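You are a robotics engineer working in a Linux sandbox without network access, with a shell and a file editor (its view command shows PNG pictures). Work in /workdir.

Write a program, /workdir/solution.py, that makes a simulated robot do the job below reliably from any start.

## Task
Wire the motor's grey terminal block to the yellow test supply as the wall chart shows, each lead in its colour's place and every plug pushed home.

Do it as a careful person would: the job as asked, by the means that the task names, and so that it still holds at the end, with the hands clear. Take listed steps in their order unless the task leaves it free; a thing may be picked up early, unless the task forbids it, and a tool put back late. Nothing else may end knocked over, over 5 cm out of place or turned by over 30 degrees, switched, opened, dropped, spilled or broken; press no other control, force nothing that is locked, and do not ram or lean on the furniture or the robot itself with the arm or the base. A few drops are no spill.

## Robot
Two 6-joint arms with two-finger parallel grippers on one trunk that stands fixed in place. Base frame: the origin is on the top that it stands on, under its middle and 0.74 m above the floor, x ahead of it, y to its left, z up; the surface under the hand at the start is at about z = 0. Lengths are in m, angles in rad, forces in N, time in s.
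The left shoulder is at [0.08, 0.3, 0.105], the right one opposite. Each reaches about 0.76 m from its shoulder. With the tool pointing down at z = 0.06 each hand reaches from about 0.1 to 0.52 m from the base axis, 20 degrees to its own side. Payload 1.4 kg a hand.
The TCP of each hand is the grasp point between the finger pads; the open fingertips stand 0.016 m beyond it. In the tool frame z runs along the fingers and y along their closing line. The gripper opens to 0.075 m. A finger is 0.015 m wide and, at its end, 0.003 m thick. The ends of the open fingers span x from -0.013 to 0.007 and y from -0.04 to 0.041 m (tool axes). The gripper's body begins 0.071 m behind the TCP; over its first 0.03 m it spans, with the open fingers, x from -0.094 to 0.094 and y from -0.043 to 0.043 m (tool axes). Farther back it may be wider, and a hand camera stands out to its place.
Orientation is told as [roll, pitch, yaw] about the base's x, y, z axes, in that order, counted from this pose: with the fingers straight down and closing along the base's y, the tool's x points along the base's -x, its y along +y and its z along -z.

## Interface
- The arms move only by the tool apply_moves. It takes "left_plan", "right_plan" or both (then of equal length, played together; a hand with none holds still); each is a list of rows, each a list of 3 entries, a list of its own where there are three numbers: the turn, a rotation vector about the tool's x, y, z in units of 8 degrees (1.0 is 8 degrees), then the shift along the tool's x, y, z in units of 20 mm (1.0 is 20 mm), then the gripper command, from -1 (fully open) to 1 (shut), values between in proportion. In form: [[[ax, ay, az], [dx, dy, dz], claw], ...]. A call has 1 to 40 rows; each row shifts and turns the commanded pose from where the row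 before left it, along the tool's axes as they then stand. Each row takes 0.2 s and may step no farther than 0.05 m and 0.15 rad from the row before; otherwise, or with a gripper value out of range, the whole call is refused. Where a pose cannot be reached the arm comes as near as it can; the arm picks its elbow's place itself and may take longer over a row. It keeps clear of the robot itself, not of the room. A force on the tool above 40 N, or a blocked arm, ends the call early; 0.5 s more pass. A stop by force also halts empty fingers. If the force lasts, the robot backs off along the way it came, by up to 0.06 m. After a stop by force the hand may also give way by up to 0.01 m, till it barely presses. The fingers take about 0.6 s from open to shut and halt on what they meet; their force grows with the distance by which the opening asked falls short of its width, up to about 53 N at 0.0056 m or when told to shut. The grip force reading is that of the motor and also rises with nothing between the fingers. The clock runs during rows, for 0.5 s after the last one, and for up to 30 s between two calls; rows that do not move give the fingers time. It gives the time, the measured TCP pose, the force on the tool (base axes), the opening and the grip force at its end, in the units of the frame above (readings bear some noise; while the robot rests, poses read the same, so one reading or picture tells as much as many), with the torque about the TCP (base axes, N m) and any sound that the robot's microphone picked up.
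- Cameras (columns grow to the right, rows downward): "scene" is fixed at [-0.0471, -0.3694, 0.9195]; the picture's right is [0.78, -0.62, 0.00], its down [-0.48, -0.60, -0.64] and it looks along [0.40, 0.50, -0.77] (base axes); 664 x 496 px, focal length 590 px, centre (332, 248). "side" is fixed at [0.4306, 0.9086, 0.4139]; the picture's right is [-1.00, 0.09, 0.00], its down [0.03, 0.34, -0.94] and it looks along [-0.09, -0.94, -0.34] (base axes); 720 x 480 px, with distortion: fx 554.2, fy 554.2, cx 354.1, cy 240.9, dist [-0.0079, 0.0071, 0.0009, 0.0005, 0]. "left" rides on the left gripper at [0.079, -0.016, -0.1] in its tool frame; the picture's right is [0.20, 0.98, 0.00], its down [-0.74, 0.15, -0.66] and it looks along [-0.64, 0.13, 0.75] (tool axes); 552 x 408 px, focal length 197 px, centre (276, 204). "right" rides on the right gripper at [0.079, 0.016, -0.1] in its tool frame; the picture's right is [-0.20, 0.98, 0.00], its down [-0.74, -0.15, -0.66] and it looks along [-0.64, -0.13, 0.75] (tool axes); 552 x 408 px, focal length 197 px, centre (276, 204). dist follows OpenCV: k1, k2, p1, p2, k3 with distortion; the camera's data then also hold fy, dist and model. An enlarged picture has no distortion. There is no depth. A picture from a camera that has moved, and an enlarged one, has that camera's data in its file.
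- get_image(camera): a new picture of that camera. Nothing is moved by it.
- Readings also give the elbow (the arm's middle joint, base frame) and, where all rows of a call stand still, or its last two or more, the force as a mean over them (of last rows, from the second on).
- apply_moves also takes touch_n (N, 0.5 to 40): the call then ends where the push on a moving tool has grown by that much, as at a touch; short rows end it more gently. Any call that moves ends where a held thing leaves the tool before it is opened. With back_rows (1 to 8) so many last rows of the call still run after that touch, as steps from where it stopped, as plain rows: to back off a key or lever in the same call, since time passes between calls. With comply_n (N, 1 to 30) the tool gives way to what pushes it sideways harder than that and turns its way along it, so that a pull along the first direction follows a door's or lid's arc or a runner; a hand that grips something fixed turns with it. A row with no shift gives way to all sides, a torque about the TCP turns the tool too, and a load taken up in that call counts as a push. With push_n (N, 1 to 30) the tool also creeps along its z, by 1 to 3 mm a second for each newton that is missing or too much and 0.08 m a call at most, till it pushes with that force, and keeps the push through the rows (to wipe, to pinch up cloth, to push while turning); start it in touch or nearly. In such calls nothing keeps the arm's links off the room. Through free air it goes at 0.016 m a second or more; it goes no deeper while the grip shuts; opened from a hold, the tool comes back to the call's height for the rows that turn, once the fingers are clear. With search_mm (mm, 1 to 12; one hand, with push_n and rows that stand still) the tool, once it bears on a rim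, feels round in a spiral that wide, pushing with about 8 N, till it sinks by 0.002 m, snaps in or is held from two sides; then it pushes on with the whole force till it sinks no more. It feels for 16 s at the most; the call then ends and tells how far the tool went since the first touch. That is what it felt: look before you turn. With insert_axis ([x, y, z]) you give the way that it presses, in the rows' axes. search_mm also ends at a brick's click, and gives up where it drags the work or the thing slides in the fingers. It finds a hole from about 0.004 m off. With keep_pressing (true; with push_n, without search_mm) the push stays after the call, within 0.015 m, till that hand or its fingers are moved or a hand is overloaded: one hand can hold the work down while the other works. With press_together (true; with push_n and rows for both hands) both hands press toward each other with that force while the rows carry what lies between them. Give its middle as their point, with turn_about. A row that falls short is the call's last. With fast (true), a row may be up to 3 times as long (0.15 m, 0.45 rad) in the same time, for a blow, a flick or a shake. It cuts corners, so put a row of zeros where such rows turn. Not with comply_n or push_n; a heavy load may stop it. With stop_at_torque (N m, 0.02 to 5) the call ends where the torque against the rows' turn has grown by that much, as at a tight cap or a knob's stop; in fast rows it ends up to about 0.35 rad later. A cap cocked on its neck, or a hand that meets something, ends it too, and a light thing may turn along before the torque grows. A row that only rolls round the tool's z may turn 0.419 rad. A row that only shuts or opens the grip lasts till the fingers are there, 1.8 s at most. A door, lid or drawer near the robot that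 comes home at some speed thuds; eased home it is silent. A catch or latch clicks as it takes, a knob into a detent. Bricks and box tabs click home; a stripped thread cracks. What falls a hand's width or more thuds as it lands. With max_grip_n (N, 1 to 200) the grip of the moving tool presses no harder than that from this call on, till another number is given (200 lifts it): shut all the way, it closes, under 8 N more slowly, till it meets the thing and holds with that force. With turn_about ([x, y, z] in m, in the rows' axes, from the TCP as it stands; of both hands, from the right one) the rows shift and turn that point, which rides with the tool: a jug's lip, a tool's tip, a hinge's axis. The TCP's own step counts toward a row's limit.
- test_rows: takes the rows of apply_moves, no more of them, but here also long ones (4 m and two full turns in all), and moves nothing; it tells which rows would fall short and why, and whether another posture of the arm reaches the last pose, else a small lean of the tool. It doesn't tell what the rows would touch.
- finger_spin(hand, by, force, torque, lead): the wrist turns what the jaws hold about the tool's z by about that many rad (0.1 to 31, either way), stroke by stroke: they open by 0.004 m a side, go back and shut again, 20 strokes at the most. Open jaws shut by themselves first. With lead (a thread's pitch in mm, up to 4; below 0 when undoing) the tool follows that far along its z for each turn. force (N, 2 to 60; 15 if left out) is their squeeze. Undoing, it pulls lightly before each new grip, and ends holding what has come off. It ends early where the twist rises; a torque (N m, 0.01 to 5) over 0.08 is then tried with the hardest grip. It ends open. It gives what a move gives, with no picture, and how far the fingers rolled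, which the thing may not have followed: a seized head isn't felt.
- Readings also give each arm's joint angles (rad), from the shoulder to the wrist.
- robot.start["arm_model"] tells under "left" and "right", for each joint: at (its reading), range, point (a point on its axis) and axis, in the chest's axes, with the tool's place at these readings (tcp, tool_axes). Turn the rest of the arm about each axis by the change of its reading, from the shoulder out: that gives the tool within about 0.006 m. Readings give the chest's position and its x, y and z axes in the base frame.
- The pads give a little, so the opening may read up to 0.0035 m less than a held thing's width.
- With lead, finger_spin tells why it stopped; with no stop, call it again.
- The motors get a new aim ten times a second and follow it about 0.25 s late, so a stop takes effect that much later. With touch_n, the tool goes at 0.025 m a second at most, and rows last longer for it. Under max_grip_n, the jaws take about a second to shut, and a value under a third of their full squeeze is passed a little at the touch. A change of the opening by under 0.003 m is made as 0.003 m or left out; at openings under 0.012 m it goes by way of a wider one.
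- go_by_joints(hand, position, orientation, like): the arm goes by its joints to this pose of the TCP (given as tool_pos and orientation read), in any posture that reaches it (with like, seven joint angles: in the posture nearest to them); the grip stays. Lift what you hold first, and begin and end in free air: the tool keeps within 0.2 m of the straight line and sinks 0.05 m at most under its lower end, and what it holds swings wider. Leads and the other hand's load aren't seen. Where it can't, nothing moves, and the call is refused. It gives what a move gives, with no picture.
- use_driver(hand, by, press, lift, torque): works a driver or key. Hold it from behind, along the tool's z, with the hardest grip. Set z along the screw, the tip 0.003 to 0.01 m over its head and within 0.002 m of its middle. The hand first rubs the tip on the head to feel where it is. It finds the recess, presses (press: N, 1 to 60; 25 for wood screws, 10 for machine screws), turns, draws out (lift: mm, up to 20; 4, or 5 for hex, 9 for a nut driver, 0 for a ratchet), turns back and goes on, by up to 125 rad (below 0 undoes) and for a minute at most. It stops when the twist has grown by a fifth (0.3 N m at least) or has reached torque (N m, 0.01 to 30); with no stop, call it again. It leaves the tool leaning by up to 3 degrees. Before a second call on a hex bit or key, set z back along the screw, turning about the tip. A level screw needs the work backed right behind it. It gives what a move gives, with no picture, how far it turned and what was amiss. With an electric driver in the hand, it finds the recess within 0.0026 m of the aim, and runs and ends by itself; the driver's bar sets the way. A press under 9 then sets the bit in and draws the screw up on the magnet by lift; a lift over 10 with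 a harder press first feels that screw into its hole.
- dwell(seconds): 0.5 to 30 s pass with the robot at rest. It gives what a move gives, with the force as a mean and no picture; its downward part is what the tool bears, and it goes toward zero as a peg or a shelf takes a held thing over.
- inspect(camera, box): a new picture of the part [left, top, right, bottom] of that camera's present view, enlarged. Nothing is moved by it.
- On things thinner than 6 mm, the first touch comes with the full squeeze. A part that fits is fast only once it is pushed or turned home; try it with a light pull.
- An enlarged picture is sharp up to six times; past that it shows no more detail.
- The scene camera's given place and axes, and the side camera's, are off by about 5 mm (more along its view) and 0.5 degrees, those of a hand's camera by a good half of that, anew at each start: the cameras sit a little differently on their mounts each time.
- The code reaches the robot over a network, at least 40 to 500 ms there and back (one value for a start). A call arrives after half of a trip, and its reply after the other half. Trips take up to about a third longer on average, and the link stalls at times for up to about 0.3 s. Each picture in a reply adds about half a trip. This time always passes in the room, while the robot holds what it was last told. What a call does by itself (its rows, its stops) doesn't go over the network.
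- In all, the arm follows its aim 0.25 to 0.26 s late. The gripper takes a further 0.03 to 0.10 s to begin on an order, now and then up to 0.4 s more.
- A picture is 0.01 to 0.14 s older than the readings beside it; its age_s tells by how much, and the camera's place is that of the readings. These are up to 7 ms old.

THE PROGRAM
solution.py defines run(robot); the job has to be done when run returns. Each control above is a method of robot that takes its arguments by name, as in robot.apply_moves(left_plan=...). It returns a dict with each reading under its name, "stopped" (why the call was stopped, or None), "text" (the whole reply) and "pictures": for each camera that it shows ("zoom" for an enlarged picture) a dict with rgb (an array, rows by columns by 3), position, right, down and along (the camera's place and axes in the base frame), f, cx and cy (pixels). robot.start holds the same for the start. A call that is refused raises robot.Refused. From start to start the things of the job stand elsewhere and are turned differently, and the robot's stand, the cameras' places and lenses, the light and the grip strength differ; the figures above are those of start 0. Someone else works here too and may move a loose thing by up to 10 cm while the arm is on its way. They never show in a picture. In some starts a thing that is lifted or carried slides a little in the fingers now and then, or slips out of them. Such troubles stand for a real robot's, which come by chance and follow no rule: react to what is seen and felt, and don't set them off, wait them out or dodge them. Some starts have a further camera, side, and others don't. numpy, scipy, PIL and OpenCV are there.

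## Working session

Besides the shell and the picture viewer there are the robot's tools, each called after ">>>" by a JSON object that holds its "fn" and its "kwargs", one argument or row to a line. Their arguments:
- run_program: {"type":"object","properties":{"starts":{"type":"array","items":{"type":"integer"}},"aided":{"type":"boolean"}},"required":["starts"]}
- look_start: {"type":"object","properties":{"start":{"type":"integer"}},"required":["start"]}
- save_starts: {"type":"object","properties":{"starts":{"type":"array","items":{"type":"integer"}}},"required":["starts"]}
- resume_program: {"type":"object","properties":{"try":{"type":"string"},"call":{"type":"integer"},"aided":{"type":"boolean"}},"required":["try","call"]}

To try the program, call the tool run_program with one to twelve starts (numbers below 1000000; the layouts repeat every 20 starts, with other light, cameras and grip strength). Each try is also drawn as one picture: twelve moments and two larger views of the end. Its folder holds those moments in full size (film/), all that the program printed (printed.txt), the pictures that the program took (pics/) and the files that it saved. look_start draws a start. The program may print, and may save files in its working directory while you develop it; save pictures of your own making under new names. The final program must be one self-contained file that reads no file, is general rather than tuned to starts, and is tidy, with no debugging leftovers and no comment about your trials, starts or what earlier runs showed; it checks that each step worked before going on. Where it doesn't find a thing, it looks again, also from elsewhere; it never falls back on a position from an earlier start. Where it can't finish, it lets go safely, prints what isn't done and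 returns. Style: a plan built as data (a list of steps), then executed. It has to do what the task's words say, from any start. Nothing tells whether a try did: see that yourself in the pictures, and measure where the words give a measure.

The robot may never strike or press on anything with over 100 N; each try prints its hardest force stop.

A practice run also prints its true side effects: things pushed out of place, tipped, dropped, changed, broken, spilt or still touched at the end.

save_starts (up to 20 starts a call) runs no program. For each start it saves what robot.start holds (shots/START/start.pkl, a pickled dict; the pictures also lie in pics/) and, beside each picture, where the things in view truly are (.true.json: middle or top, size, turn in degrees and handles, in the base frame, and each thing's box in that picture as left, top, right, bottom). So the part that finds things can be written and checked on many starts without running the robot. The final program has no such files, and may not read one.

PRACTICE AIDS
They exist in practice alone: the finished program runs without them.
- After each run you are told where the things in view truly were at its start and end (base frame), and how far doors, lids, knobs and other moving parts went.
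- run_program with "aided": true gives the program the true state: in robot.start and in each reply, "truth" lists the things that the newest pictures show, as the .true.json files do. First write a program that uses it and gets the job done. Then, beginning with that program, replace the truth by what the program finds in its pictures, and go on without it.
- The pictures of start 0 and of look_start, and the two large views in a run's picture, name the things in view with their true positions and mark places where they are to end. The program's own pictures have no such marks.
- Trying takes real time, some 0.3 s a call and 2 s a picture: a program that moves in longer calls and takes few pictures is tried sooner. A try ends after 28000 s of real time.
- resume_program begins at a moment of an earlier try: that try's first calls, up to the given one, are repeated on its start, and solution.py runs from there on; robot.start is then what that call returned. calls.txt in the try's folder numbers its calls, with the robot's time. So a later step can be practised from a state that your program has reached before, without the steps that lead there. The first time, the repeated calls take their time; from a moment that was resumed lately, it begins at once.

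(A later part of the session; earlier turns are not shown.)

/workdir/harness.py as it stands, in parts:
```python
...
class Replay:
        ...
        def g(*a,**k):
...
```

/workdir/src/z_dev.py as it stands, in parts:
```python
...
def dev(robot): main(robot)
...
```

```bash
cd /workdir; cat src/g_handler.py; cat harness.py
```

```text
# ---------------------------------------------------------------------------- handling the leads

Grasp = namedtuple('Grasp', 'cost joints opening tilt')
Find = namedtuple('Find', 'plug grasp crossed')


def axes_around(axis):
    """Steep tool axes whose fingers close across this axis, and the axis' tilt in their plane."""
    first = unit(np.cross(UP, axis) + [1e-3, 0, 0])
    swing, tilt = grid(np.radians(np.arange(0, 360, 10)), np.radians(np.arange(-120, 121, 7.5)))
    y = unit(np.outer(np.cos(swing), first) + np.outer(np.sin(swing), np.cross(axis, first)))
    across = np.cross(y, axis)
    axes = stack(np.outer(np.sin(tilt), axis) + np.cos(tilt)[:, None] * across, y,
                 np.outer(np.cos(tilt), axis) - np.sin(tilt)[:, None] * across)
    steep = axes[:, 2, 2] < -0.7
    return Rotation.from_matrix(axes[steep]).as_matrix(), tilt[steep]


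def spaced(points, gap, count):
    """The first points that keep this gap from one another."""
    chosen = []
    for point in points:
        if len(chosen) < count and all(np.linalg.norm((point - other)[:2]) > gap for other in chosen):
            chosen.append(point)
    return chosen


class Handler(Worker):
    """Picks plugs up, and moves leads by their cords."""

    def __init__(self, robot, hand):
        super().__init__(robot, hand)
        self.colour = self.held = self.cord_side = None
        self.tried = {colour: [] for colour in COLOURS}

    def anchor(self, colour):
        """Where the lead is plugged in, or None."""
        names = [name for name, plugged in self.bench.plugged.items() if plugged == colour]
        return self.bench.socket(names[0]) + 0.011 * UP if names else None

    def tension(self, colour, points, trail=0.0):
        """How far the points lie beyond what the lead easily spans, held so far from its loose end."""
        anchor = self.anchor(colour)
        if anchor is None:
            return np.zeros(points.shape[:-1])
        return np.maximum(np.linalg.norm(points - anchor, axis=-1) - 0.8 * (CORD_LENGTH - trail), 0)

    def crowding(self, points, colour, reach):
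        """How near the leads of other colours lie to each of the points, from 0 to 1."""
        leads = np.vstack([self.leads[other] for other in COLOURS if other != colour] + [[9, 9, 9]])
        return np.maximum(1 - cKDTree(leads[:, :2]).query(points[..., :2])[0] / reach, 0)

    def failures(self, colour, points):
        """How often the lead was reached for at each of the points, and still lies there."""
        return sum(np.linalg.norm((points - other)[..., :2], axis=-1) < 0.015 for other in self.tried[colour])

    def clutter(self, views, middle, reach):
        """The views' masks, and for each colour the points that its lead takes up."""
        paints = [paint(view, self.white, view.scale(middle)) for view in views]
        points = {colour: hull(views, [masks[colour] for masks in paints], middle, reach) for colour in COLOURS}
        return paints, {colour: some[self.bench.space(some) > 0.003] for colour, some in points.items()}

    def examine(self, colour, guess):
        """The plug near the guess with its best grasp, or None if there is no plug."""
        for count in (3, 4):
            views = self.look_around(guess, 0.055, count)
            if len(views) < 2:
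                continue
            paints, clutter = self.clutter(views, guess, 0.05)
            plug, quality, sure = fit_plug(views, [masks[colour] for masks in paints], guess)
            if quality < 0.5:
                return None
            if quality > 0.66 and sure > 0.7:
                for own in {colour, 'black'}:
                    clutter[own] = clutter[own][~np.any([plug.covers(view, clutter[own]) for view in views], 0)]
                if abs(plug.axis[2]) < 0.15 and plug.middle[2] < BODY_RADIUS + 0.006:
                    plug = Plug(np.r_[plug.middle[:2], BODY_RADIUS], unit(plug.axis * [1, 1, 0]), plug.boss)
                points = np.vstack(list(clutter.values()))
                over = from_segment(points, plug.along(0) + 0.007 * UP, plug.tip() + 0.004 * UP) < 0.006
                return Find(plug, self.plan_grasp(plug, points), over.sum() > 8)
            guess = plug.middle
        return None

    def find_plugs(self, colour):
        """The lead's loose plugs, as far as they are found."""
        known = [self.bench.socket(name) for name in self.bench.plugged]
        finds, loose = [], 2 if self.anchor(colour) is None else 1
        for guess in self.guesses[colour][:4]:
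            find = self.examine(colour, guess) if len(finds) < loose else None
            if find and all(np.linalg.norm((find.plug.middle - other)[:2]) > 0.012 for other in known):
                known.append(find.plug.middle)
                finds.append(find)
        return finds

    def best_grasp(self, point, axes, tilts, cost, clutter, openings):
        """Of the tool's axes with the pads at the point, the cheapest with room for the fingers."""
        arm = self.arm
        places = point - apply(axes, PAD)
        ends = stack(*grid(FINGER[0, 1:3], (-0.01, 0.01), FINGER[0, 0]))
        sunk = np.maximum(-(places[:, None] + ends @ np.swapaxes(axes, 1, 2))[..., 2].min(1), 0)
        places = places + sunk[:, None] * UP
        q = arm.inverse(places, axes)
        margin = np.minimum(arm.margin(q), arm.margin(arm.inverse(places + 0.03 * UP, axes)))
        cost = (cost + 2 * (1 + axes[:, 2, 2]) + 2 * np.abs(axes[:, 2, 1]) + 150 * sunk
                + 5 * np.maximum(0.12 - margin, 0) + 3 * np.maximum(1.1 - q[:, 2], 0))
        best = None
        usable = np.flatnonzero((margin > 0.04) & (sunk < 0.0035))
        for k, (worse, opening) in product(usable[np.argsort(cost[usable])][:150], enumerate(openings)):
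            outline = arm.outline(q[k], opening)
            room = min(self.bench.clearance(outline), outline[-len(PALM):, 2].min() - 0.012)
            caught = fingers_meet((clutter - places[k]) @ axes[k], opening, 0.0015).sum()
            total = cost[k] + 0.4 * worse + caught / 8 + 300 * max(0.005 - room, 0)
            if room > 0.0015 and caught < 16 and (best is None or total < best.cost):
                best = Grasp(total, q[k], opening, tilts[k])
        return best

    def plan_grasp(self, plug, clutter):
        """How to take the plug by its rear end, or None."""
        axes, tilts = axes_around(plug.axis)
        boss = plug.outlet() - np.outer((0, 0.004, 0.008), plug.boss) - 0.8 * BOSS_RADIUS * plug.axis
        free = ~fingers_meet((boss - plug.along(HOLD)) @ axes + PAD, 0.02, 0).any(1)
        cost = 0.25 * np.abs(tilts - 0.26) + 0.8 * (1 - np.abs(axes[:, :, 1] @ plug.boss))
        return self.best_grasp(plug.along(HOLD), axes[free], tilts[free], cost[free], clutter, (0.026, 0.021))

    def way_up(self, q):
        """The steepest way up that keeps in the plane of the fingers."""
        closing = self.arm.forward(q)[1][:, 1]
        return unit(UP - closing[2] * closing)

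    def reach_for(self, grasp):
        self.arm.grip(grasp.opening)
        self.approach(grasp.joints, 0.07 * self.way_up(grasp.joints), stop=0.03)

    def close_on(self, q):
        """From just above, bring the open fingers down to q and shut them; returns the width."""
        arm, up = self.arm, self.way_up(q)
        place, axes = arm.forward(q)
        goal = place + axes @ PAD
        arm.settle(arm.shifted(q, 0.026 * up))
        for within, above in ((0.001, 0.006), (0.0006, -0.005 if goal[2] < 0.011 else 0)):
            arm.trim(PAD, goal, up, within)
            arm.glide(arm.line(arm.aim, up * ((goal - arm.place_of(PAD))[2] / up[2] + above), step=0.006))
        return arm.grip(0, 20)

    def rise(self, height, aside=0 * UP):
        """Lift the fingers' ends to this height."""
        q = self.arm.joints()
        lift = max(height - self.arm.place_of(PAD)[2], 0.005)
        self.arm.glide(self.arm.line(q, lift * self.way_up(q) + aside))

    def take(self, colour, find):
        """Grip the plug by its rear end."""
        arm, (plug, grasp, _) = self.arm, find
        self.reach_for(grasp)
        view = self.camera.zoom(plug.middle, 0.035)
        seen, quality = refit_plug(view, paint(view, self.white, view.scale(plug.middle))[colour], plug)
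        if quality < 0.45:
            raise Trouble('the plug has moved')
        place, axes = arm.forward(grasp.joints)
        spin = turn(2, heading(seen.axis) - heading(plug.axis))
        q = arm.inverse(seen.along(HOLD) + spin @ (place - plug.along(HOLD)), spin @ axes)
        if arm.margin(q) < 0.01:
            raise Trouble('the plug is out of reach')
        self.close_on(q)
        self.check_grip()
        self.colour, self.cord_side = colour, np.sign(plug.boss @ axes[:, 1])
        self.take_hold(held_plug(np.array([grasp.tilt, 0, 0, HOLD, 0])))

    def pick(self, colour, find):
        """Take the plug and lift it, drawing it from under a cord that crosses it."""
        self.tried[colour].append(find.plug.middle)
        self.take(colour, find)
        back = -0.045 * find.plug.axis * [1, 1, 0]
        if find.crossed and self.bench.clearance(self.arm.outline(self.arm.aim, 0.013) + back + 0.015 * UP) > 0.005:
            self.rise(find.plug.middle[2] + 0.015, back)
        self.rise(max(0.09, find.plug.middle[2] + 0.05))
        self.check_grip()
        self.tried[colour].pop()

    def take_hold(self, held):
        self.held = held
        self.load = np.array([held.tip(), held.along(BODY_LENGTH)])

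    def check_grip(self):
        if not 0.0095 < self.arm.reading('grip_width') < 0.0142:
            raise Trouble('the plug is not between the fingers')

    def follow_cord(self, colour, plug):
        """The lead's points and how far along it they lie from the plug, or from a loose end."""
        points, anchor = self.leads[colour], self.anchor(colour)
        if len(points) < 10:
            raise Trouble('the lead is not found')
        gaps = distance_matrix(points, points)
        steps = gaps * np.where(gaps > 0.012, 3, 1)

        def along(start):
            away = np.linalg.norm((points - start)[:, :2], axis=1)
            return away.min() + dijkstra(steps, indices=np.argmin(away))

        if plug:
            return points, along(plug.outlet())
        reach = along(points[np.argmax((gaps < 0.1).sum(1))] if anchor is None else anchor)
        return points, along(points[np.argmax(reach * (reach < 1.2 * CORD_LENGTH))])

    def plan_pinch(self, colour, guess):
        """How to take the cord near the guess, or None."""
        views = self.look_around(guess, 0.045)
        if len(views) < 2:
            return None
        clutter = self.clutter(views, guess, 0.04)[1]
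        own, grasps = clutter.pop(colour), []
        away = np.linalg.norm((own - guess)[:, :2], axis=1)
        for point in spaced(own[np.argsort(away)][:np.sum(away < 0.025)], 0.006, 10):
            near = own[np.linalg.norm((own - point)[:, :2], axis=1) < 0.009]
            middle = near.mean(0)
            spreads, ways = np.linalg.eigh(np.cov(near[:, :2].T, bias=True))
            if len(near) < 10 or spreads[0] > 0.0022 ** 2 or spreads[1] < 0.0035 ** 2:
                continue
            axis = np.r_[ways[:, 1], 0]
            others = np.vstack([*clutter.values(), own[np.abs((own - middle) @ np.cross(UP, axis)) > 0.006]])
            axes, tilts = axes_around(axis)
            cost = 20 * np.linalg.norm((middle - guess)[:2]) + 4 * np.abs(axes[:, 2, 1])
            pad = np.r_[middle[:2], max(middle[2] - 0.004, BODY_RADIUS)]
            grasps.append(self.best_grasp(pad, axes, tilts, cost, others, (0.02,)))
        return min(filter(None, grasps), key=lambda grasp: grasp.cost, default=None)

    def fetch(self, colour, plug):
        """Take the cord near a plug that cannot be taken itself, and lay that end down in the open."""
        arm = self.arm
        points, trails = self.follow_cord(colour, plug)
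        out = np.linalg.norm(points - arm.base, axis=1)
        cost = (10 * np.abs(trails - 0.06) + 100 * np.maximum(0.035 - trails, 0)
                + 60 * np.maximum(np.abs(out - 0.33) - 0.16, 0) + 100 * np.maximum(0.025 - self.bench.space(points), 0)
                + self.crowding(points, colour, 0.02) + self.failures(colour, points))
        for guess in spaced(points[np.argsort(cost)], 0.03, 3):
            self.tried[colour].append(guess)
            grasp = self.plan_pinch(colour, guess)
            if grasp:
                break
        else:
            raise Trouble('the cord cannot be taken')
        trail = min(trails[np.argmin(np.linalg.norm(points - guess, axis=1))], CORD_LENGTH / 2)
        self.reach_for(grasp)
        if not 0.001 < self.close_on(grasp.joints) < 0.0055:
            raise Trouble('the cord is not between the fingers')
        self.colour = colour
        self.rise(min(trail, 0.08) + 0.07)
        self.lay_down(trail)

    def lay_down(self, trail=0.0):
        """Put down in the open the plug that is held, or that trails the fingers by so much cord."""
        arm, bench, colour = self.arm, self.bench, self.colour
        out, yaw, way = grid(np.arange(0.2, 0.39, 0.03), np.radians(np.arange(-90, 91, 6)), np.arange(8) * np.pi / 4)
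        spots = arm.base + out[:, None] * level(yaw)
        hang = min(trail, 0.08)
        ends, above = spots + hang * level(way), spots + (hang + 0.06) * UP
        rest = self.anchor(colour)
        rest = np.vstack([self.leads[colour], arm.place_of(PAD)]).mean(0) if rest is None else rest
        axes = turn(2, yaw + arm.aim[5]) @ HANG
        low = 0.012 + 0 * yaw if self.held is None else np.maximum(0.012, 0.003 - axes[:, 2] @ (self.held.tip() - PAD))
        q = arm.inverse(ends + low[:, None] * UP - apply(axes, PAD), axes)
        cost = (40 * np.maximum(0.07 - bench.space(spots), 0) + 60 * np.maximum(0.05 - bench.space(ends), 0)
                + 2 * self.crowding(spots, colour, 0.06) + 30 * self.tension(colour, above, trail)
                + 4 * np.linalg.norm(spots - bench.middle(), axis=1) + 1.5 * np.linalg.norm(spots - arm.place_of(PAD), axis=1)
                - 0.5 * dot(level(way), unit(rest - spots)) + 20 * np.maximum(0.1 - arm.margin(q), 0))
        best = np.argmin(cost)
        self.approach(q[best], above[best] - ends[best])
        self.let_go()

    def let_go(self):
        self.arm.relax()
        self.arm.grip(0.026)
        self.held, self.colour, self.load = None, None, np.zeros((0, 3))
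        self.rise(max(0.09, self.arm.place_of(PAD)[2] + 0.04))

    def recover(self):
        """Lay down what the hand still holds, or else set it down where it is, and lift the hand."""
        arm = self.arm
        if self.colour and arm.reading('grip_width') > 0.001:
            with suppress(Trouble, arm.robot.Refused):
                self.rise(0.12)
                return self.lay_down()
            with suppress(Trouble, arm.robot.Refused):
                arm.glide(arm.line(arm.joints(), -max(self.room(arm.joints(), layer=0), 0.002) * UP))
        with suppress(Trouble, arm.robot.Refused):
            self.let_go()


"""dev only: log every call, replay logs"""
import pickle, time, glob, json, os, sys, traceback
import numpy as np
np.set_printoptions(precision=4,suppress=True,linewidth=170)
class Logged:
    def __init__(s,robot):
        s._r=robot; s.start=robot.start; s.Refused=robot.Refused; s._f=open('calls.pkl','wb'); s.n=0; s.t=robot.start['t']; s.truth={}
        s.txt=open('dev.txt','w'); pickle.dump(('start',{},robot.start),s._f); s.pics=0; s.last=robot.start
    def say(s,*a): print('[%d t%.0f p%d]'%(s.n,s.t,s.pics),*a,file=s.txt,flush=True)
    def __getattr__(s,name):
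        def call(**kw):
            s.n+=1
            try: r=getattr(s._r,name)(**kw)
            except s.Refused as e:
                s.say('REFUSED',name,e); raise
            s.t=r.get('t',s.t); slim=dict(r); s.last=r
            if r.get('pictures'):
                slim['pictures']={k:{a:b for a,b in v.items() if a!='rgb'} for k,v in r['pictures'].items()}; s.pics+=1
            pickle.dump((name,kw,slim),s._f); s._f.flush()
            extra=[l for l in r.get('text','').split('\n') if l and not l.startswith(('t:','left_','right_','chest','left joints','right joints'))]
            if extra and name!='inspect': s.say('  !',name,extra)
            return r
        return call
def load(run):
    out=[]
    with open(run+'/calls.pkl','rb') as f:
        while True:
            try: out.append(pickle.load(f))
            except EOFError: return out
def pic_files(run,calls):
    fs=sorted(glob.glob(run+'/pics/*_zoom.png'),key=lambda p:int(os.path.basename(p).split('_')[0]))
    n=sum(c[0]=='inspect' for c in calls)
    return fs[len(fs)-n:]
class Replay:
    class Refused(Exception): pass
    def __init__(s,run):
        s.calls=load(run); s.start=s.calls[0][2]; s.n=0; s.files=pic_files(run,s.calls); s.pics=0; s.t=0
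    def say(s,*a): print('[%d t%.0f p%d]'%(s.n,s.t,s.pics),*a)
    def __getattr__(s,name):
        def call(**kw):
            import cv2
            s.n+=1; nm,k,r=s.calls[s.n]; assert nm==name,(s.n,nm,name)
            if name=='inspect':
                r=dict(r); r['pictures']={'zoom':dict(r['pictures']['zoom'],rgb=cv2.imread(s.files[s.pics])[...,::-1].copy())}; s.pics+=1
            s.t=r.get('t',s.t); s.last=r
            return r
        return call
def brief(v):
    n=type(v).__name__
    if n=='Plug':
        if v.boss is None: return 'Held(a%.1f rear%s tip%s)'%(np.degrees(np.arctan2(v.axis[0],v.axis[2])),(v.along(0)*1e3).round(1),(v.tip()*1e3).round(1))
        return 'Plug(%s ax%s boss%s)'%((v.middle*1e3).round(0),v.axis.round(2),v.boss.round(1))
    if n=='Grasp': return 'Grasp(c%.2f o%.3f t%.0f)'%(v.cost,v.opening,np.degrees(v.tilt))
    if n=='Find': return 'Find(%s %s%s)'%(brief(v.plug),brief(v.grasp),' CROSSED'*int(v.crossed))
    if n=='View': return 'V%s'%getattr(v,'no','')
    if isinstance(v,(tuple,list)): return '('+' '.join(brief(x) for x in v[:5])+')'
    if isinstance(v,np.ndarray): return str(v.round(4)) if v.size<=6 else '.'
    if isinstance(v,float): return '%.4g'%v
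    if isinstance(v,dict): return '.'
    return str(v)
def trace(G,robot):
    """log calls of the program's main functions; keep what the fits saw in fits.pkl"""
    depth=[0]; fits=open('fits.pkl','wb') if isinstance(robot,Logged) else None
    def wrap(owner,name,method,enter=False):
        get=owner.get if isinstance(owner,dict) else lambda n:getattr(owner,n,None)
        f=get(name)
        if f is None: return
        def g(*a,**k):
            b=a[1:] if method else a
            quiet=name=='fit_plug' and len(a[0])<2
            if enter: robot.say(' '*depth[0]+'>',name,brief(b))
            depth[0]+=1
            try: r=f(*a,**k)
            except G['Trouble'] as e:
                if not getattr(e,'told',0): robot.say(' '*depth[0]+'TROUBLE in',name,e); e.told=1
                raise
            finally: depth[0]-=1
            if quiet: return r
            extra=''
            if name in('trim','nod'): extra='at %s'%((a[0].place_of(a[1])-(a[2] if name=='trim' else [0,0,a[2]]))*1e3).round(1); b=()
            if name=='push': extra='tip %s F %s'%(((a[0].arm.place_of(a[0].held.tip())-a[1])*1e3).round(1),a[0].arm.reading('ft_force')); b=a[3:]
            if not enter or r is not None and name!='survey': robot.say(' '*depth[0]+name,'' if enter else brief(b),'->',brief(r),extra)
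            if name=='survey': robot.say({c:(np.array(v)[:4,:2]*1e3).round().astype(int).tolist() if v else [] for c,v in a[0].guesses.items()})
            if name=='insert': robot.say('DONE',b[0])
            if name=='find_racks': robot.say([x.pose for x in a[0].bench.rows()],a[0].arm.errors,a[0].camera.errors)
            if fits and name in('fit_plug','refit_plug','fit_held','fit_socket'):
                vs=a[0] if isinstance(a[0],list) else [a[0]]
                r0=r[0] if name=='fit_socket' else (r[0].middle,r[0].axis,r[0].boss)
                pickle.dump((name,[(v.no,v.place,v.axes) for v in vs],r0,r[1]),fits); fits.flush()
            return r
        if isinstance(owner,dict): owner[name]=g
        else: setattr(owner,name,g)
    take=G['Camera'].take
    def take2(s,box):
        v=take(s,box); v.no=robot.pics-1; return v
    G['Camera'].take=take2
    for n in('fit_plug','refit_plug','fit_held','fit_socket','fit_standing'): wrap(G,n,False)
    for n in('trim','nod'): wrap(G['Arm'],n,True)
    for n in('push','close_on'): wrap(G['Wirer'],n,True)
    for n in('find_row','calibrate','find_racks','survey','examine','pick','pivot','turn_upright','insert','fetch','plan_pinch','lay_down','check','sweep','recover','wire','peck'): wrap(G['Wirer'],n,True,True)
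```

```bash
cd /workdir; grep -E 'TROUBLE|DONE|> wire|> pick|> fetch|fit_held|close_on|> pivot|push|peck|!|Error|REFUSED' runs/020_start20/dev.txt | cut -c1-210 | head -150
```

```text
[81 t133 p43] > wire (brown L)
[126 t206 p69]  > pick (brown Find(Plug([181. -88.   6.] ax[-0.6  0.8  0. ] boss[0.8 0.6 0. ]) Grasp(c2.13 o0.021 t120) CROSSED))
[142 t227 p70]   close_on ([-1.2953  0.331   1.9146  0.4007  0.1772  0.3154]) -> 0.012 
[144 t228 p71]   fit_held ((V70) (.) .) -> (Held(a113.1 rear[-3.4  0.4  8.7] tip[ 41.7   0.5 -10.6]) 0.5645) 
[144 t228 p71]   > pivot (0.2793)
[144 t228 p71]    TROUBLE in pivot no rack can be reached to turn the plug on
[150 t238 p71] > wire (brown L)
[195 t308 p97]  > pick (brown Find(Plug([152.  67.   6.] ax[-0.07  1.   -0.  ] boss[1.  0.1 0. ]) Grasp(c1.67 o0.026 t98)))
[209 t329 p98]   close_on ([-1.1297  0.1473  2.0973  0.8411 -0.2106 -0.3753]) -> 0.0118 
[211 t331 p99]   fit_held ((V98) (.) .) -> (Held(a98.8 rear[-1.4  0.  10.1] tip[47.   1.3  2.6]) 0.7466) 
[211 t331 p99]   > pivot (0.2793)
[228 t353 p100]   fit_held ((V99) (.) .) -> (Held(a16.1 rear[-1.2  0.6  7.3] tip[12.4  0.4 54.4]) 0.8605) 
[232 t363 p101]   fit_held ((V100) (.) .) -> (Held(a16.8 rear[-1.9  0.1  7.8] tip[12.2  0.7 54.7]) 0.6004) 
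[235 t366 p103]   fit_held ((V100 V102) (. .) .) -> (Held(a16.2 rear[-1.6  0.6  8. ] tip[12.1  0.6 55. ]) 0.6007) 
[247 t376 p105]   fit_held ((V100 V102 V104) (. . .) .) -> (Held(a16.1 rear[-1.5  0.7  7.9] tip[12.1  0.6 55. ]) 0.5254) 
[247 t376 p105]   > peck ([0.3571 0.2755 0.0547] [-0.0001  0.001   0.    ])
[280 t406 p109]    push ((8 13 16 16)) -> False tip [ -3.3 -15.1  -9.5] F [-0.6, -1.5, 10.9]
[286 t414 p109]    push ((20 24 27 30 32)) -> False tip [-12.6 -38.9 -48.5] F [-2.5, -2.9, 38.0]
[291 t421 p109]    push ((15 6 0 -3 0)) -> False tip [  1.1  -3.3 -32.8] F [-1.2, 0.8, -0.2]
[291 t421 p109]    TROUBLE in peck the plug does not snap home
[297 t430 p109] > wire (brown L)
[342 t510 p135]  > pick (brown Find(Plug([180. 225.   6.] ax[0.98 0.2  0.  ] boss[ 0.2 -1.  -0.2]) Grasp(c0.48 o0.026 t-90)))
[362 t537 p136]   close_on ([-0.4042 -0.3236  2.5379  0.9273  0.      0.6429]) -> 0.012 
[364 t539 p137]   fit_held ((V136) (.) .) -> (Held(a-88.8 rear[ 3.4  0.2 10.9] tip[-45.6   1.5  11.9]) 0.6641) 
[364 t539 p137]   > pivot (0.2793)
[381 t563 p138]   fit_held ((V137) (.) .) -> (Held(a15.8 rear[-2.3  0.7  4.3] tip[11.1  0.6 51.4]) 0.9085) 
[385 t569 p139]   fit_held ((V138) (.) .) -> (Held(a15.6 rear[-2.   0.6  3.9] tip[11.1  0.3 51.1]) 0.9083) 
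[388 t572 p141]   fit_held ((V138 V140) (. .) .) -> (Held(a15.6 rear[-2.1  0.7  4. ] tip[11.1  0.3 51.2]) 0.9083) 
[400 t583 p143]   fit_held ((V138 V140 V142) (. . .) .) -> (Held(a15.7 rear[-2.3  0.7  4.3] tip[11.   0.4 51.4]) 0.9059) 
[400 t583 p143]   > peck ([0.3566 0.2764 0.0547] [ 0.0002 -0.001   0.    ])
[433 t613 p147]    push ((8 13 16 16)) -> False tip [-1.4 -3.4 -2.8] F [-0.2, 0.2, 15.4]
[435 t616 p147]    push ((5 0)) -> False tip [-0.6 -1.4 -0.2] F [-2.0, 1.4, 0.2]
[436 t616 p147]   peck  -> (False [-0.0002 -0.0012 -0.    ]) 
[436 t616 p147]   > peck ([0.3566 0.2764 0.0547] [-0.0002 -0.0012  0.    ])
[470 t649 p151]    push ((8 13 16 16)) -> False tip [ -8.2 -16.2 -27.9] F [0.1, -1.5, 13.9]
[476 t657 p151]   ! apply_moves ['stops so far: 1, the hardest at 43 N', 'stopped in row 2 (left hand): the force on the tool passed its limit at 43 N (the readings are from after the stop); the commanded pose 
[477 t658 p151]   ! go_by_joints ['stops so far: 1, the hardest at 43 N']
[477 t658 p151]     TROUBLE in push the arm stopped: stopped in row 2 (left hand): the force on the tool passed its limit at 43 N (the readings are from after the stop); the commanded pose is now the measured o
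[478 t659 p151]   ! apply_moves ['stops so far: 1, the hardest at 43 N']
[479 t662 p151]   ! apply_moves ['stops so far: 1, the hardest at 43 N']
[480 t664 p151]   ! apply_moves ['stops so far: 1, the hardest at 43 N']
[481 t664 p151]   ! apply_moves ['stops so far: 1, the hardest at 43 N']
[482 t666 p151]   ! apply_moves ['stops so far: 1, the hardest at 43 N']
[483 t667 p151]   ! apply_moves ['stops so far: 1, the hardest at 43 N']
[483 t667 p151] > wire (brown F1)
[484 t668 p151]   ! apply_moves ['stops so far: 1, the hardest at 43 N']
[485 t671 p151]   ! apply_moves ['stops so far: 1, the hardest at 43 N']
[488 t676 p153]   ! apply_moves ['stops so far: 1, the hardest at 43 N']
[491 t682 p155]   ! apply_moves ['stops so far: 1, the hardest at 43 N']
[494 t685 p157]   ! apply_moves ['stops so far: 1, the hardest at 43 N']
[497 t688 p159]   ! apply_moves ['stops so far: 1, the hardest at 43 N']
[500 t693 p161]   ! apply_moves ['stops so far: 1, the hardest at 43 N']
[503 t697 p163]   ! apply_moves ['stops so far: 1, the hardest at 43 N']
[506 t700 p165]   ! apply_moves ['stops so far: 1, the hardest at 43 N']
[509 t704 p167]   ! apply_moves ['stops so far: 1, the hardest at 43 N']
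[512 t709 p169]   ! apply_moves ['stops so far: 1, the hardest at 43 N']
[515 t712 p171]   ! apply_moves ['stops so far: 1, the hardest at 43 N']
[516 t719 p171]   ! apply_moves ['stops so far: 1, the hardest at 43 N']
[518 t722 p172]   ! apply_moves ['stops so far: 1, the hardest at 43 N']
[520 t724 p173]   ! apply_moves ['stops so far: 1, the hardest at 43 N']
[522 t725 p174]   ! apply_moves ['stops so far: 1, the hardest at 43 N']
[523 t728 p174]   ! apply_moves ['stops so far: 1, the hardest at 43 N']
[525 t730 p175]   ! apply_moves ['stops so far: 1, the hardest at 43 N']
[527 t732 p176]   ! apply_moves ['stops so far: 1, the hardest at 43 N']
[528 t732 p177]  > pick (brown Find(Plug([227.  54.   6.] ax[-0.67  0.74  0.  ] boss[0.2 0.1 1. ]) Grasp(c1.05 o0.026 t82)))
[529 t734 p177]   ! apply_moves ['stops so far: 1, the hardest at 43 N']
[530 t738 p177]   ! apply_moves ['stops so far: 1, the hardest at 43 N']
[531 t739 p177]   ! apply_moves ['stops so far: 1, the hardest at 43 N']
[533 t742 p178]   ! apply_moves ['stops so far: 1, the hardest at 43 N']
[534 t742 p178]   ! apply_moves ['stops so far: 1, the hardest at 43 N']
[535 t743 p178]   ! apply_moves ['stops so far: 1, the hardest at 43 N']
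[536 t745 p178]   ! apply_moves ['stops so far: 1, the hardest at 43 N']
[537 t746 p178]   ! apply_moves ['stops so far: 1, the hardest at 43 N']
[538 t747 p178]   ! apply_moves ['stops so far: 1, the hardest at 43 N']
[539 t748 p178]   ! apply_moves ['stops so far: 1, the hardest at 43 N']
[540 t750 p178]   ! apply_moves ['stops so far: 1, the hardest at 43 N']
[540 t750 p178]   close_on ([-0.9454  0.5007  1.6648  1.1063 -0.0138  0.105 ]) -> 0.012 
[541 t752 p178]   ! apply_moves ['stops so far: 1, the hardest at 43 N']
[542 t752 p179]   fit_held ((V178) (.) .) -> (Held(a75.2 rear[-6.6  0.6  7.9] tip[40.7  0.4 20.4]) 0.8925) 
[542 t752 p179]   > pivot (0.2793)
[543 t758 p179]   ! apply_moves ['stops so far: 1, the hardest at 43 N']
[544 t760 p179]   ! apply_moves ['stops so far: 1, the hardest at 43 N']
[545 t761 p179]   ! apply_moves ['stops so far: 1, the hardest at 43 N']
[546 t762 p179]   ! apply_moves ['stops so far: 1, the hardest at 43 N']
[547 t763 p179]   ! apply_moves ['stops so far: 1, the hardest at 43 N']
[548 t764 p179]   ! apply_moves ['stops so far: 1, the hardest at 43 N']
[549 t766 p179]   ! apply_moves ['stops so far: 1, the hardest at 43 N']
[550 t767 p179]   ! apply_moves ['stops so far: 1, the hardest at 43 N']
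[551 t769 p179]   ! apply_moves ['stops so far: 1, the hardest at 43 N']
[552 t770 p179]   ! apply_moves ['stops so far: 1, the hardest at 43 N']
[553 t772 p179]   ! apply_moves ['stops so far: 1, the hardest at 43 N']
[554 t773 p179]   ! apply_moves ['stops so far: 1, the hardest at 43 N']
[555 t774 p179]   ! apply_moves ['stops so far: 1, the hardest at 43 N']
[556 t775 p179]   ! apply_moves ['stops so far: 1, the hardest at 43 N']
[557 t776 p179]   ! apply_moves ['stops so far: 1, the hardest at 43 N']
[558 t777 p179]   ! apply_moves ['stops so far: 1, the hardest at 43 N']
[559 t777 p180]   fit_held ((V179) (.) .) -> (Held(a-3.0 rear[-3.3 -0.3  3.6] tip[-5.8  0.5 52.6]) 0.6142) 
[559 t777 p180]   > pivot (0.2793)
[560 t784 p180]   ! apply_moves ['stops so far: 1, the hardest at 43 N']
[561 t786 p180]   ! apply_moves ['stops so far: 1, the hardest at 43 N']
[562 t787 p180]   ! apply_moves ['stops so far: 1, the hardest at 43 N']
[563 t788 p180]   ! apply_moves ['stops so far: 1, the hardest at 43 N']
[564 t789 p180]   ! apply_moves ['stops so far: 1, the hardest at 43 N']
[565 t791 p180]   ! apply_moves ['stops so far: 1, the hardest at 43 N']
[566 t792 p180]   ! apply_moves ['stops so far: 1, the hardest at 43 N']
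[567 t793 p180]   ! apply_moves ['stops so far: 1, the hardest at 43 N']
[568 t794 p180]   ! apply_moves ['stops so far: 1, the hardest at 43 N']
[569 t796 p180]   ! apply_moves ['stops so far: 1, the hardest at 43 N']
[570 t797 p180]   ! apply_moves ['stops so far: 1, the hardest at 43 N']
[571 t798 p180]   ! apply_moves ['stops so far: 1, the hardest at 43 N']
[572 t799 p180]   ! apply_moves ['stops so far: 1, the hardest at 43 N']
[573 t800 p180]   ! apply_moves ['stops so far: 1, the hardest at 43 N']
[574 t801 p180]   ! apply_moves ['stops so far: 1, the hardest at 43 N']
[575 t803 p180]   ! apply_moves ['stops so far: 1, the hardest at 43 N']
[576 t803 p181]   fit_held ((V180) (.) .) -> (Held(a20.0 rear[-5.1  0.7  4.7] tip[11.7  0.4 50.8]) 0.8138) 
[577 t808 p181]   ! apply_moves ['stops so far: 1, the hardest at 43 N']
[578 t810 p181]   ! apply_moves ['stops so far: 1, the hardest at 43 N']
[579 t812 p181]   ! apply_moves ['stops so far: 1, the hardest at 43 N']
[580 t812 p182]   fit_held ((V181) (.) .) -> (Held(a19.8 rear[-4.6  0.5  4.3] tip[12.   0.4 50.4]) 0.8173) 
[582 t815 p183]   ! apply_moves ['stops so far: 1, the hardest at 43 N']
[583 t815 p184]   fit_held ((V181 V183) (. .) .) -> (Held(a19.6 rear[-4.3  0.5  3.9] tip[12.2  0.4 50.1]) 0.8098) 
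[585 t817 p185]   ! apply_moves ['stops so far: 1, the hardest at 43 N']
[586 t818 p185]   ! apply_moves ['stops so far: 1, the hardest at 43 N']
[587 t819 p185]   ! apply_moves ['stops so far: 1, the hardest at 43 N']
[588 t820 p185]   ! apply_moves ['stops so far: 1, the hardest at 43 N']
[589 t820 p186]   fit_held ((V181 V183 V185) (. . .) .) -> (Held(a19.6 rear[-4.6  0.6  4.3] tip[11.9  0.3 50.4]) 0.8111) 
[589 t820 p186]   > peck ([0.36   0.0731 0.0384] [0.0005 0.0009 0.    ])
[591 t822 p187]   ! apply_moves ['stops so far: 1, the hardest at 43 N']
[592 t823 p187]   ! apply_moves ['stops so far: 1, the hardest at 43 N']
[593 t824 p187]   ! apply_moves ['stops so far: 1, the hardest at 43 N']
[595 t825 p188]   ! apply_moves ['stops so far: 1, the hardest at 43 N']
[596 t826 p188]   ! apply_moves ['stops so far: 1, the hardest at 43 N']
[598 t828 p189]   ! apply_moves ['stops so far: 1, the hardest at 43 N']
[599 t829 p189]   ! apply_moves ['stops so far: 1, the hardest at 43 N']
[600 t830 p189]   ! apply_moves ['stops so far: 1, the hardest at 43 N']
[601 t832 p189]   ! apply_moves ['stops so far: 1, the hardest at 43 N']
[601 t832 p189]    push ((8 13 16 16)) -> False tip [-1.5 -0.4 -1.6] F [0.1, 0.7, 16.1]
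[602 t833 p189]   ! apply_moves ['stops so far: 1, the hardest at 43 N']
[603 t834 p189]   ! apply_moves ['stops so far: 1, the hardest at 43 N']
[603 t834 p189]    push ((5 0)) -> False tip [ 0.2 -0.   0.7] F [1.4, -1.4, 2.0]
[604 t835 p189]   ! apply_moves ['stops so far: 1, the hardest at 43 N']
[604 t835 p189]   peck  -> (False [-0.0001  0.0001 -0.    ]) 
[604 t835 p189]   > peck ([0.36   0.0731 0.0384] [-0.0001  0.0001  0.    ])
[605 t837 p189]   ! apply_moves ['stops so far: 1, the hardest at 43 N']
[607 t838 p190]   ! apply_moves ['stops so far: 1, the hardest at 43 N']
[608 t840 p190]   ! apply_moves ['stops so far: 1, the hardest at 43 N']
[610 t841 p191]   ! apply_moves ['stops so far: 1, the hardest at 43 N']
[611 t842 p191]   ! apply_moves ['stops so far: 1, the hardest at 43 N']
[612 t844 p191]   ! apply_moves ['stops so far: 1, the hardest at 43 N']
[613 t845 p191]   ! apply_moves ['stops so far: 1, the hardest at 43 N']
```

```bash
cd /workdir; sed -i "s/not l.startswith(('t:','left_'/not l.startswith(('stops so far','t:','left_'/" harness.py
cat > g.sh <<'E'
#!/bin/bash
# g.sh run [pattern]
grep -E "${2:-TROUBLE|DONE|> wire|> pick|> fetch|close_on|> pivot|push|!|Error|REFUSED}" runs/$1/dev.txt | grep -v "\['stops so far[^']*'\]" | sed -e "s/'stops so far[^']*', //" -e 's/  */ /g' | cut -c1-${3:-150}
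E
chmod +x g.sh; ./g.sh 020_start20 'TROUBLE|DONE|> wire|push' | sed -n 12,200p
```

```text
[477 t658 p151] TROUBLE in push the arm stopped: stopped in row 2 (left hand): the force on the tool passed its limit at 43 N (the readings are from a
[483 t667 p151] > wire (brown F1)
[601 t832 p189] push ((8 13 16 16)) -> False tip [-1.5 -0.4 -1.6] F [0.1, 0.7, 16.1]
[603 t834 p189] push ((5 0)) -> False tip [ 0.2 -0. 0.7] F [1.4, -1.4, 2.0]
[613 t845 p191] push ((8 13 16 16)) -> False tip [-1.3 -0.8 -1.8] F [0.1, -0.4, 16.3]
[615 t848 p191] push ((5 0)) -> False tip [ 0.5 -0. 0.7] F [1.6, -0.3, 0.1]
[628 t860 p194] push ((8 13 16 16)) -> False tip [-1.5 -0.6 -2. ] F [-1.0, 0.2, 15.1]
[630 t863 p194] push ((5 0)) -> False tip [ 0.3 -0.1 0.5] F [0.3, 1.5, -0.9]
[648 t879 p198] push ((8 13 16 16)) -> False tip [-1.6 -0.7 -9.3] F [1.8, -1.2, 17.1]
[654 t887 p198] push ((20 24 27 30 32)) -> False tip [ -3.5 0.9 -22.7] F [1.0, -0.8, 33.3]
[659 t895 p198] push ((15 6 0 -3 0)) -> False tip [ 1.7 -0.3 -12. ] F [-0.9, 1.8, -0.4]
[659 t895 p198] TROUBLE in peck the plug does not snap home
[665 t903 p198] > wire (brown F1)
[781 t1070 p236] push ((8 13 16 16)) -> False tip [-1.1 -0.4 -1.8] F [-0.5, 0.4, 16.4]
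[783 t1073 p236] push ((5 0)) -> False tip [-0. -0.5 0.9] F [-0.2, 0.7, 0.7]
[805 t1093 p240] push ((8 13 16 16)) -> False tip [-1.5 -0.9 -1.9] F [0.8, -0.8, 17.8]
[807 t1096 p240] push ((5 0)) -> False tip [ 0.3 -0.6 0.8] F [-0.5, 1.1, 0.1]
[842 t1127 p244] push ((8 13 16 16)) -> False tip [-2. -1. -1.9] F [-0.3, 0.7, 14.2]
[844 t1130 p244] push ((5 0)) -> False tip [ 0.1 -0.5 1.1] F [-1.1, 1.2, -0.2]
[875 t1157 p248] push ((8 13 16 16)) -> False tip [-2. -1.3 -2.4] F [0.3, -0.5, 17.5]
[877 t1161 p248] push ((5 0)) -> False tip [ 0.2 -0.5 0.9] F [-0.5, 0.4, 0.0]
[926 t1210 p257] push ((8 13 16 16)) -> False tip [-1.5 -0.6 -2.3] F [0.5, 0.7, 17.4]
[928 t1213 p257] push ((5 0)) -> False tip [ 0.2 -0.7 0.6] F [-0.5, 0.3, 0.8]
[952 t1236 p261] push ((8 13 16 16)) -> False tip [-2. -0.9 -1.8] F [1.3, 0.2, 16.7]
[954 t1239 p261] push ((5 0)) -> False tip [ 0.2 -0.3 0.8] F [0.9, -1.2, 1.5]
[988 t1271 p265] push ((8 13 16 16)) -> False tip [-2.3 -0.6 -2.5] F [-0.8, 0.1, 16.1]
[990 t1274 p265] push ((5 0)) -> False tip [ 0.3 -0.4 0.5] F [0.8, -0.8, 2.6]
[1019 t1300 p269] push ((8 13 16 16)) -> False tip [-2.4 -1.3 -2.4] F [0.2, -0.3, 17.3]
[1021 t1304 p269] push ((5 0)) -> False tip [ 0.2 -0.1 0.5] F [1.0, -0.3, 1.5]
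[1022 t1305 p269] TROUBLE in insert the pin does not find the socket
[1028 t1313 p269] > wire (brown F1)
[1163 t1494 p307] push ((8 13 16 16)) -> False tip [-2.5 -0.9 -2.4] F [-0.3, 1.0, 15.4]
[1165 t1498 p307] push ((5 0)) -> False tip [ 0.4 -0.9 0.5] F [0.2, 0.1, 2.1]
[1196 t1526 p311] push ((8 13 16 16)) -> False tip [-2.3 -1.2 -2.6] F [-0.7, 1.8, 15.9]
[1198 t1529 p311] push ((5 0)) -> False tip [ 0.4 -0.7 0.5] F [0.3, -0.6, 1.7]
[1233 t1561 p315] push ((8 13 16 16)) -> False tip [-2.7 -1.9 -2.5] F [0.6, -0.6, 16.9]
[1235 t1564 p315] push ((5 0)) -> False tip [-0.1 -1.1 1. ] F [1.4, -0.1, 1.7]
[1265 t1592 p319] push ((8 13 16 16)) -> False tip [ -5. -29.3 -27. ] F [2.0, -3.4, 8.3]
[1271 t1600 p319] push ((20 24 27 30 32)) -> False tip [ -8.3 -34.7 -44.2] F [-2.7, 1.4, 34.8]
[1276 t1609 p319] push ((15 6 0 -3 0)) -> False tip [ 0.8 -2.1 -24.6] F [-1.2, 2.7, -0.6]
[1276 t1609 p319] TROUBLE in peck the plug does not snap home
[1282 t1618 p319] > wire (green E)
[1428 t1805 p361] push ((8 13 16 16)) -> False tip [-1.2 -1.2 -1.7] F [0.3, 1.0, 15.6]
[1430 t1808 p361] push ((5 0)) -> False tip [ 0. -0.1 0.5] F [0.8, -0.1, 1.9]
[1466 t1840 p365] push ((8 13 16 16)) -> False tip [-1.2 -2. -1.7] F [-2.1, 1.7, 14.2]
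[1468 t1843 p365] push ((5 0)) -> False tip [-0. -1.6 0.5] F [-0.3, 0.2, 0.3]
[1501 t1873 p369] push ((8 13 16 16)) -> False tip [-1.8 -4.6 -5.9] F [0.4, -1.2, 17.5]
[1507 t1881 p369] push ((20 24 27 30 32)) -> False tip [-26.5 -30.6 -52.2] F [-0.1, -3.2, 38.1]
[1512 t1888 p369] push ((15 6 0 -3 0)) -> False tip [ 0.2 -5.7 -35.9] F [-2.1, 1.4, -0.8]
[1512 t1888 p369] TROUBLE in peck the plug does not snap home
[1518 t1898 p369] > wire (green E)
[1651 t2078 p407] push ((8 13 16 16)) -> False tip [-0.7 -2.5 -1.9] F [-1.5, 1.6, 14.5]
[1653 t2080 p407] push ((5 0)) -> False tip [ 0.4 -1.3 0.4] F [-0.2, 1.0, 1.1]
[1690 t2115 p411] push ((8 13 16 16)) -> False tip [-14.8 -24.1 -25.4] F [0.0, -2.9, 14.5]
[1696 t2124 p411] push ((20 24 27 30 32)) -> False tip [ -6.1 -51. -98.8] F [-2.3, -0.5, 35.9]
[1701 t2132 p411] push ((15 6 0 -3 0)) -> False tip [ 0.8 -43.8 -88.9] F [-4.5, -5.0, 3.9]
[1701 t2132 p411] TROUBLE in peck the plug does not snap home
[1707 t2142 p411] > wire (green E)
[1832 t2320 p449] push ((8 13 16 16)) -> False tip [-1.5 -2.3 -2.5] F [-1.7, 0.8, 15.1]
[1834 t2322 p449] push ((5 0)) -> False tip [ 0.1 -1. 0.1] F [-0.3, 0.9, 1.5]
[1869 t2354 p453] push ((8 13 16 16)) -> False tip [-1.8 -4.3 -4.5] F [-1.0, 1.1, 14.3]
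[1871 t2357 p453] push ((5 0)) -> False tip [-0.2 -2.1 -1.8] F [0.7, 0.2, 1.6]
[1907 t2391 p457] push ((8 13 16 16)) -> False tip [-6.7 -8.5 -9.1] F [-2.2, -0.5, 14.2]
[1913 t2398 p457] push ((20 24 27 30 32)) -> False tip [-23. -24. -48.4] F [-3.8, -1.6, 35.9]
[1918 t2406 p457] push ((15 6 0 -3 0)) -> False tip [ -1. -3.9 -29.9] F [-2.1, 1.1, -0.9]
[1918 t2406 p457] TROUBLE in peck the plug does not snap home
[1924 t2420 p457] > wire (green FR)
[2000 t2550 p486] > wire (green FR)
[2084 t2691 p524] TROUBLE in pick the plug is not between the fingers
[2087 t2695 p524] > wire (green FR)
[2203 t2852 p562] push ((8 13 16 16)) -> False tip [-2.4 3. -4.7] F [0.3, 0.7, 15.8]
[2205 t2857 p562] push ((5 0)) -> False tip [ 0.2 -0.6 1.7] F [2.9, -2.7, 0.7]
[2233 t2883 p566] push ((8 13 16 16)) -> False tip [-1.7 3.5 -4.4] F [1.5, -0.5, 15.8]
[2235 t2887 p566] push ((5 0)) -> False tip [-0.3 -0.2 0.5] F [-2.7, 2.4, -0.8]
[2262 t2913 p570] push ((8 13 16 16)) -> False tip [-1.5 3.5 -4. ] F [0.9, -0.3, 16.1]
[2264 t2918 p570] push ((5 0)) -> False tip [-0.2 0.3 0.4] F [-2.9, 1.5, -1.4]
[2291 t2943 p574] push ((8 13 16 16)) -> False tip [-2.1 3.2 -4.5] F [0.8, 0.0, 16.0]
[2293 t2947 p574] push ((5 0)) -> False tip [-1.1 0.4 0.6] F [0.1, 0.8, -0.2]
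[2336 t2992 p583] push ((8 13 16 16)) -> False tip [-1.7 3.6 -4.3] F [0.0, -0.4, 15.9]
[2338 t2997 p583] push ((5 0)) -> False tip [-0. 0.7 0.8] F [-0.7, 1.5, 0.9]
[2368 t3025 p587] push ((8 13 16 16)) -> False tip [-1.5 3.5 -4.5] F [0.6, 0.3, 16.8]
[2370 t3030 p587] push ((5 0)) -> False tip [-0.1 0. 0.4] F [-2.6, 2.0, -1.8]
[2395 t3054 p591] push ((8 13 16 16)) -> False tip [-2.3 3.6 -5.1] F [-1.4, 0.6, 15.3]
[2397 t3058 p591] push ((5 0)) -> False tip [-0.4 0.2 0.2] F [-3.8, 3.4, -1.5]
[2424 t3084 p595] push ((8 13 16 16)) -> False tip [-2. 3.5 -9.9] F [0.0, -1.2, 16.0]
[2428 t3090 p595] TROUBLE in push the arm stopped: stopped in row 4 (left hand): the arm was blocked; the commanded pose is now the measured one
[2431 t3094 p595] TROUBLE in lay_down the arm stopped: stopped in row 5 (left hand): the force on the tool passed its limit at 40 N (the readings are 
```

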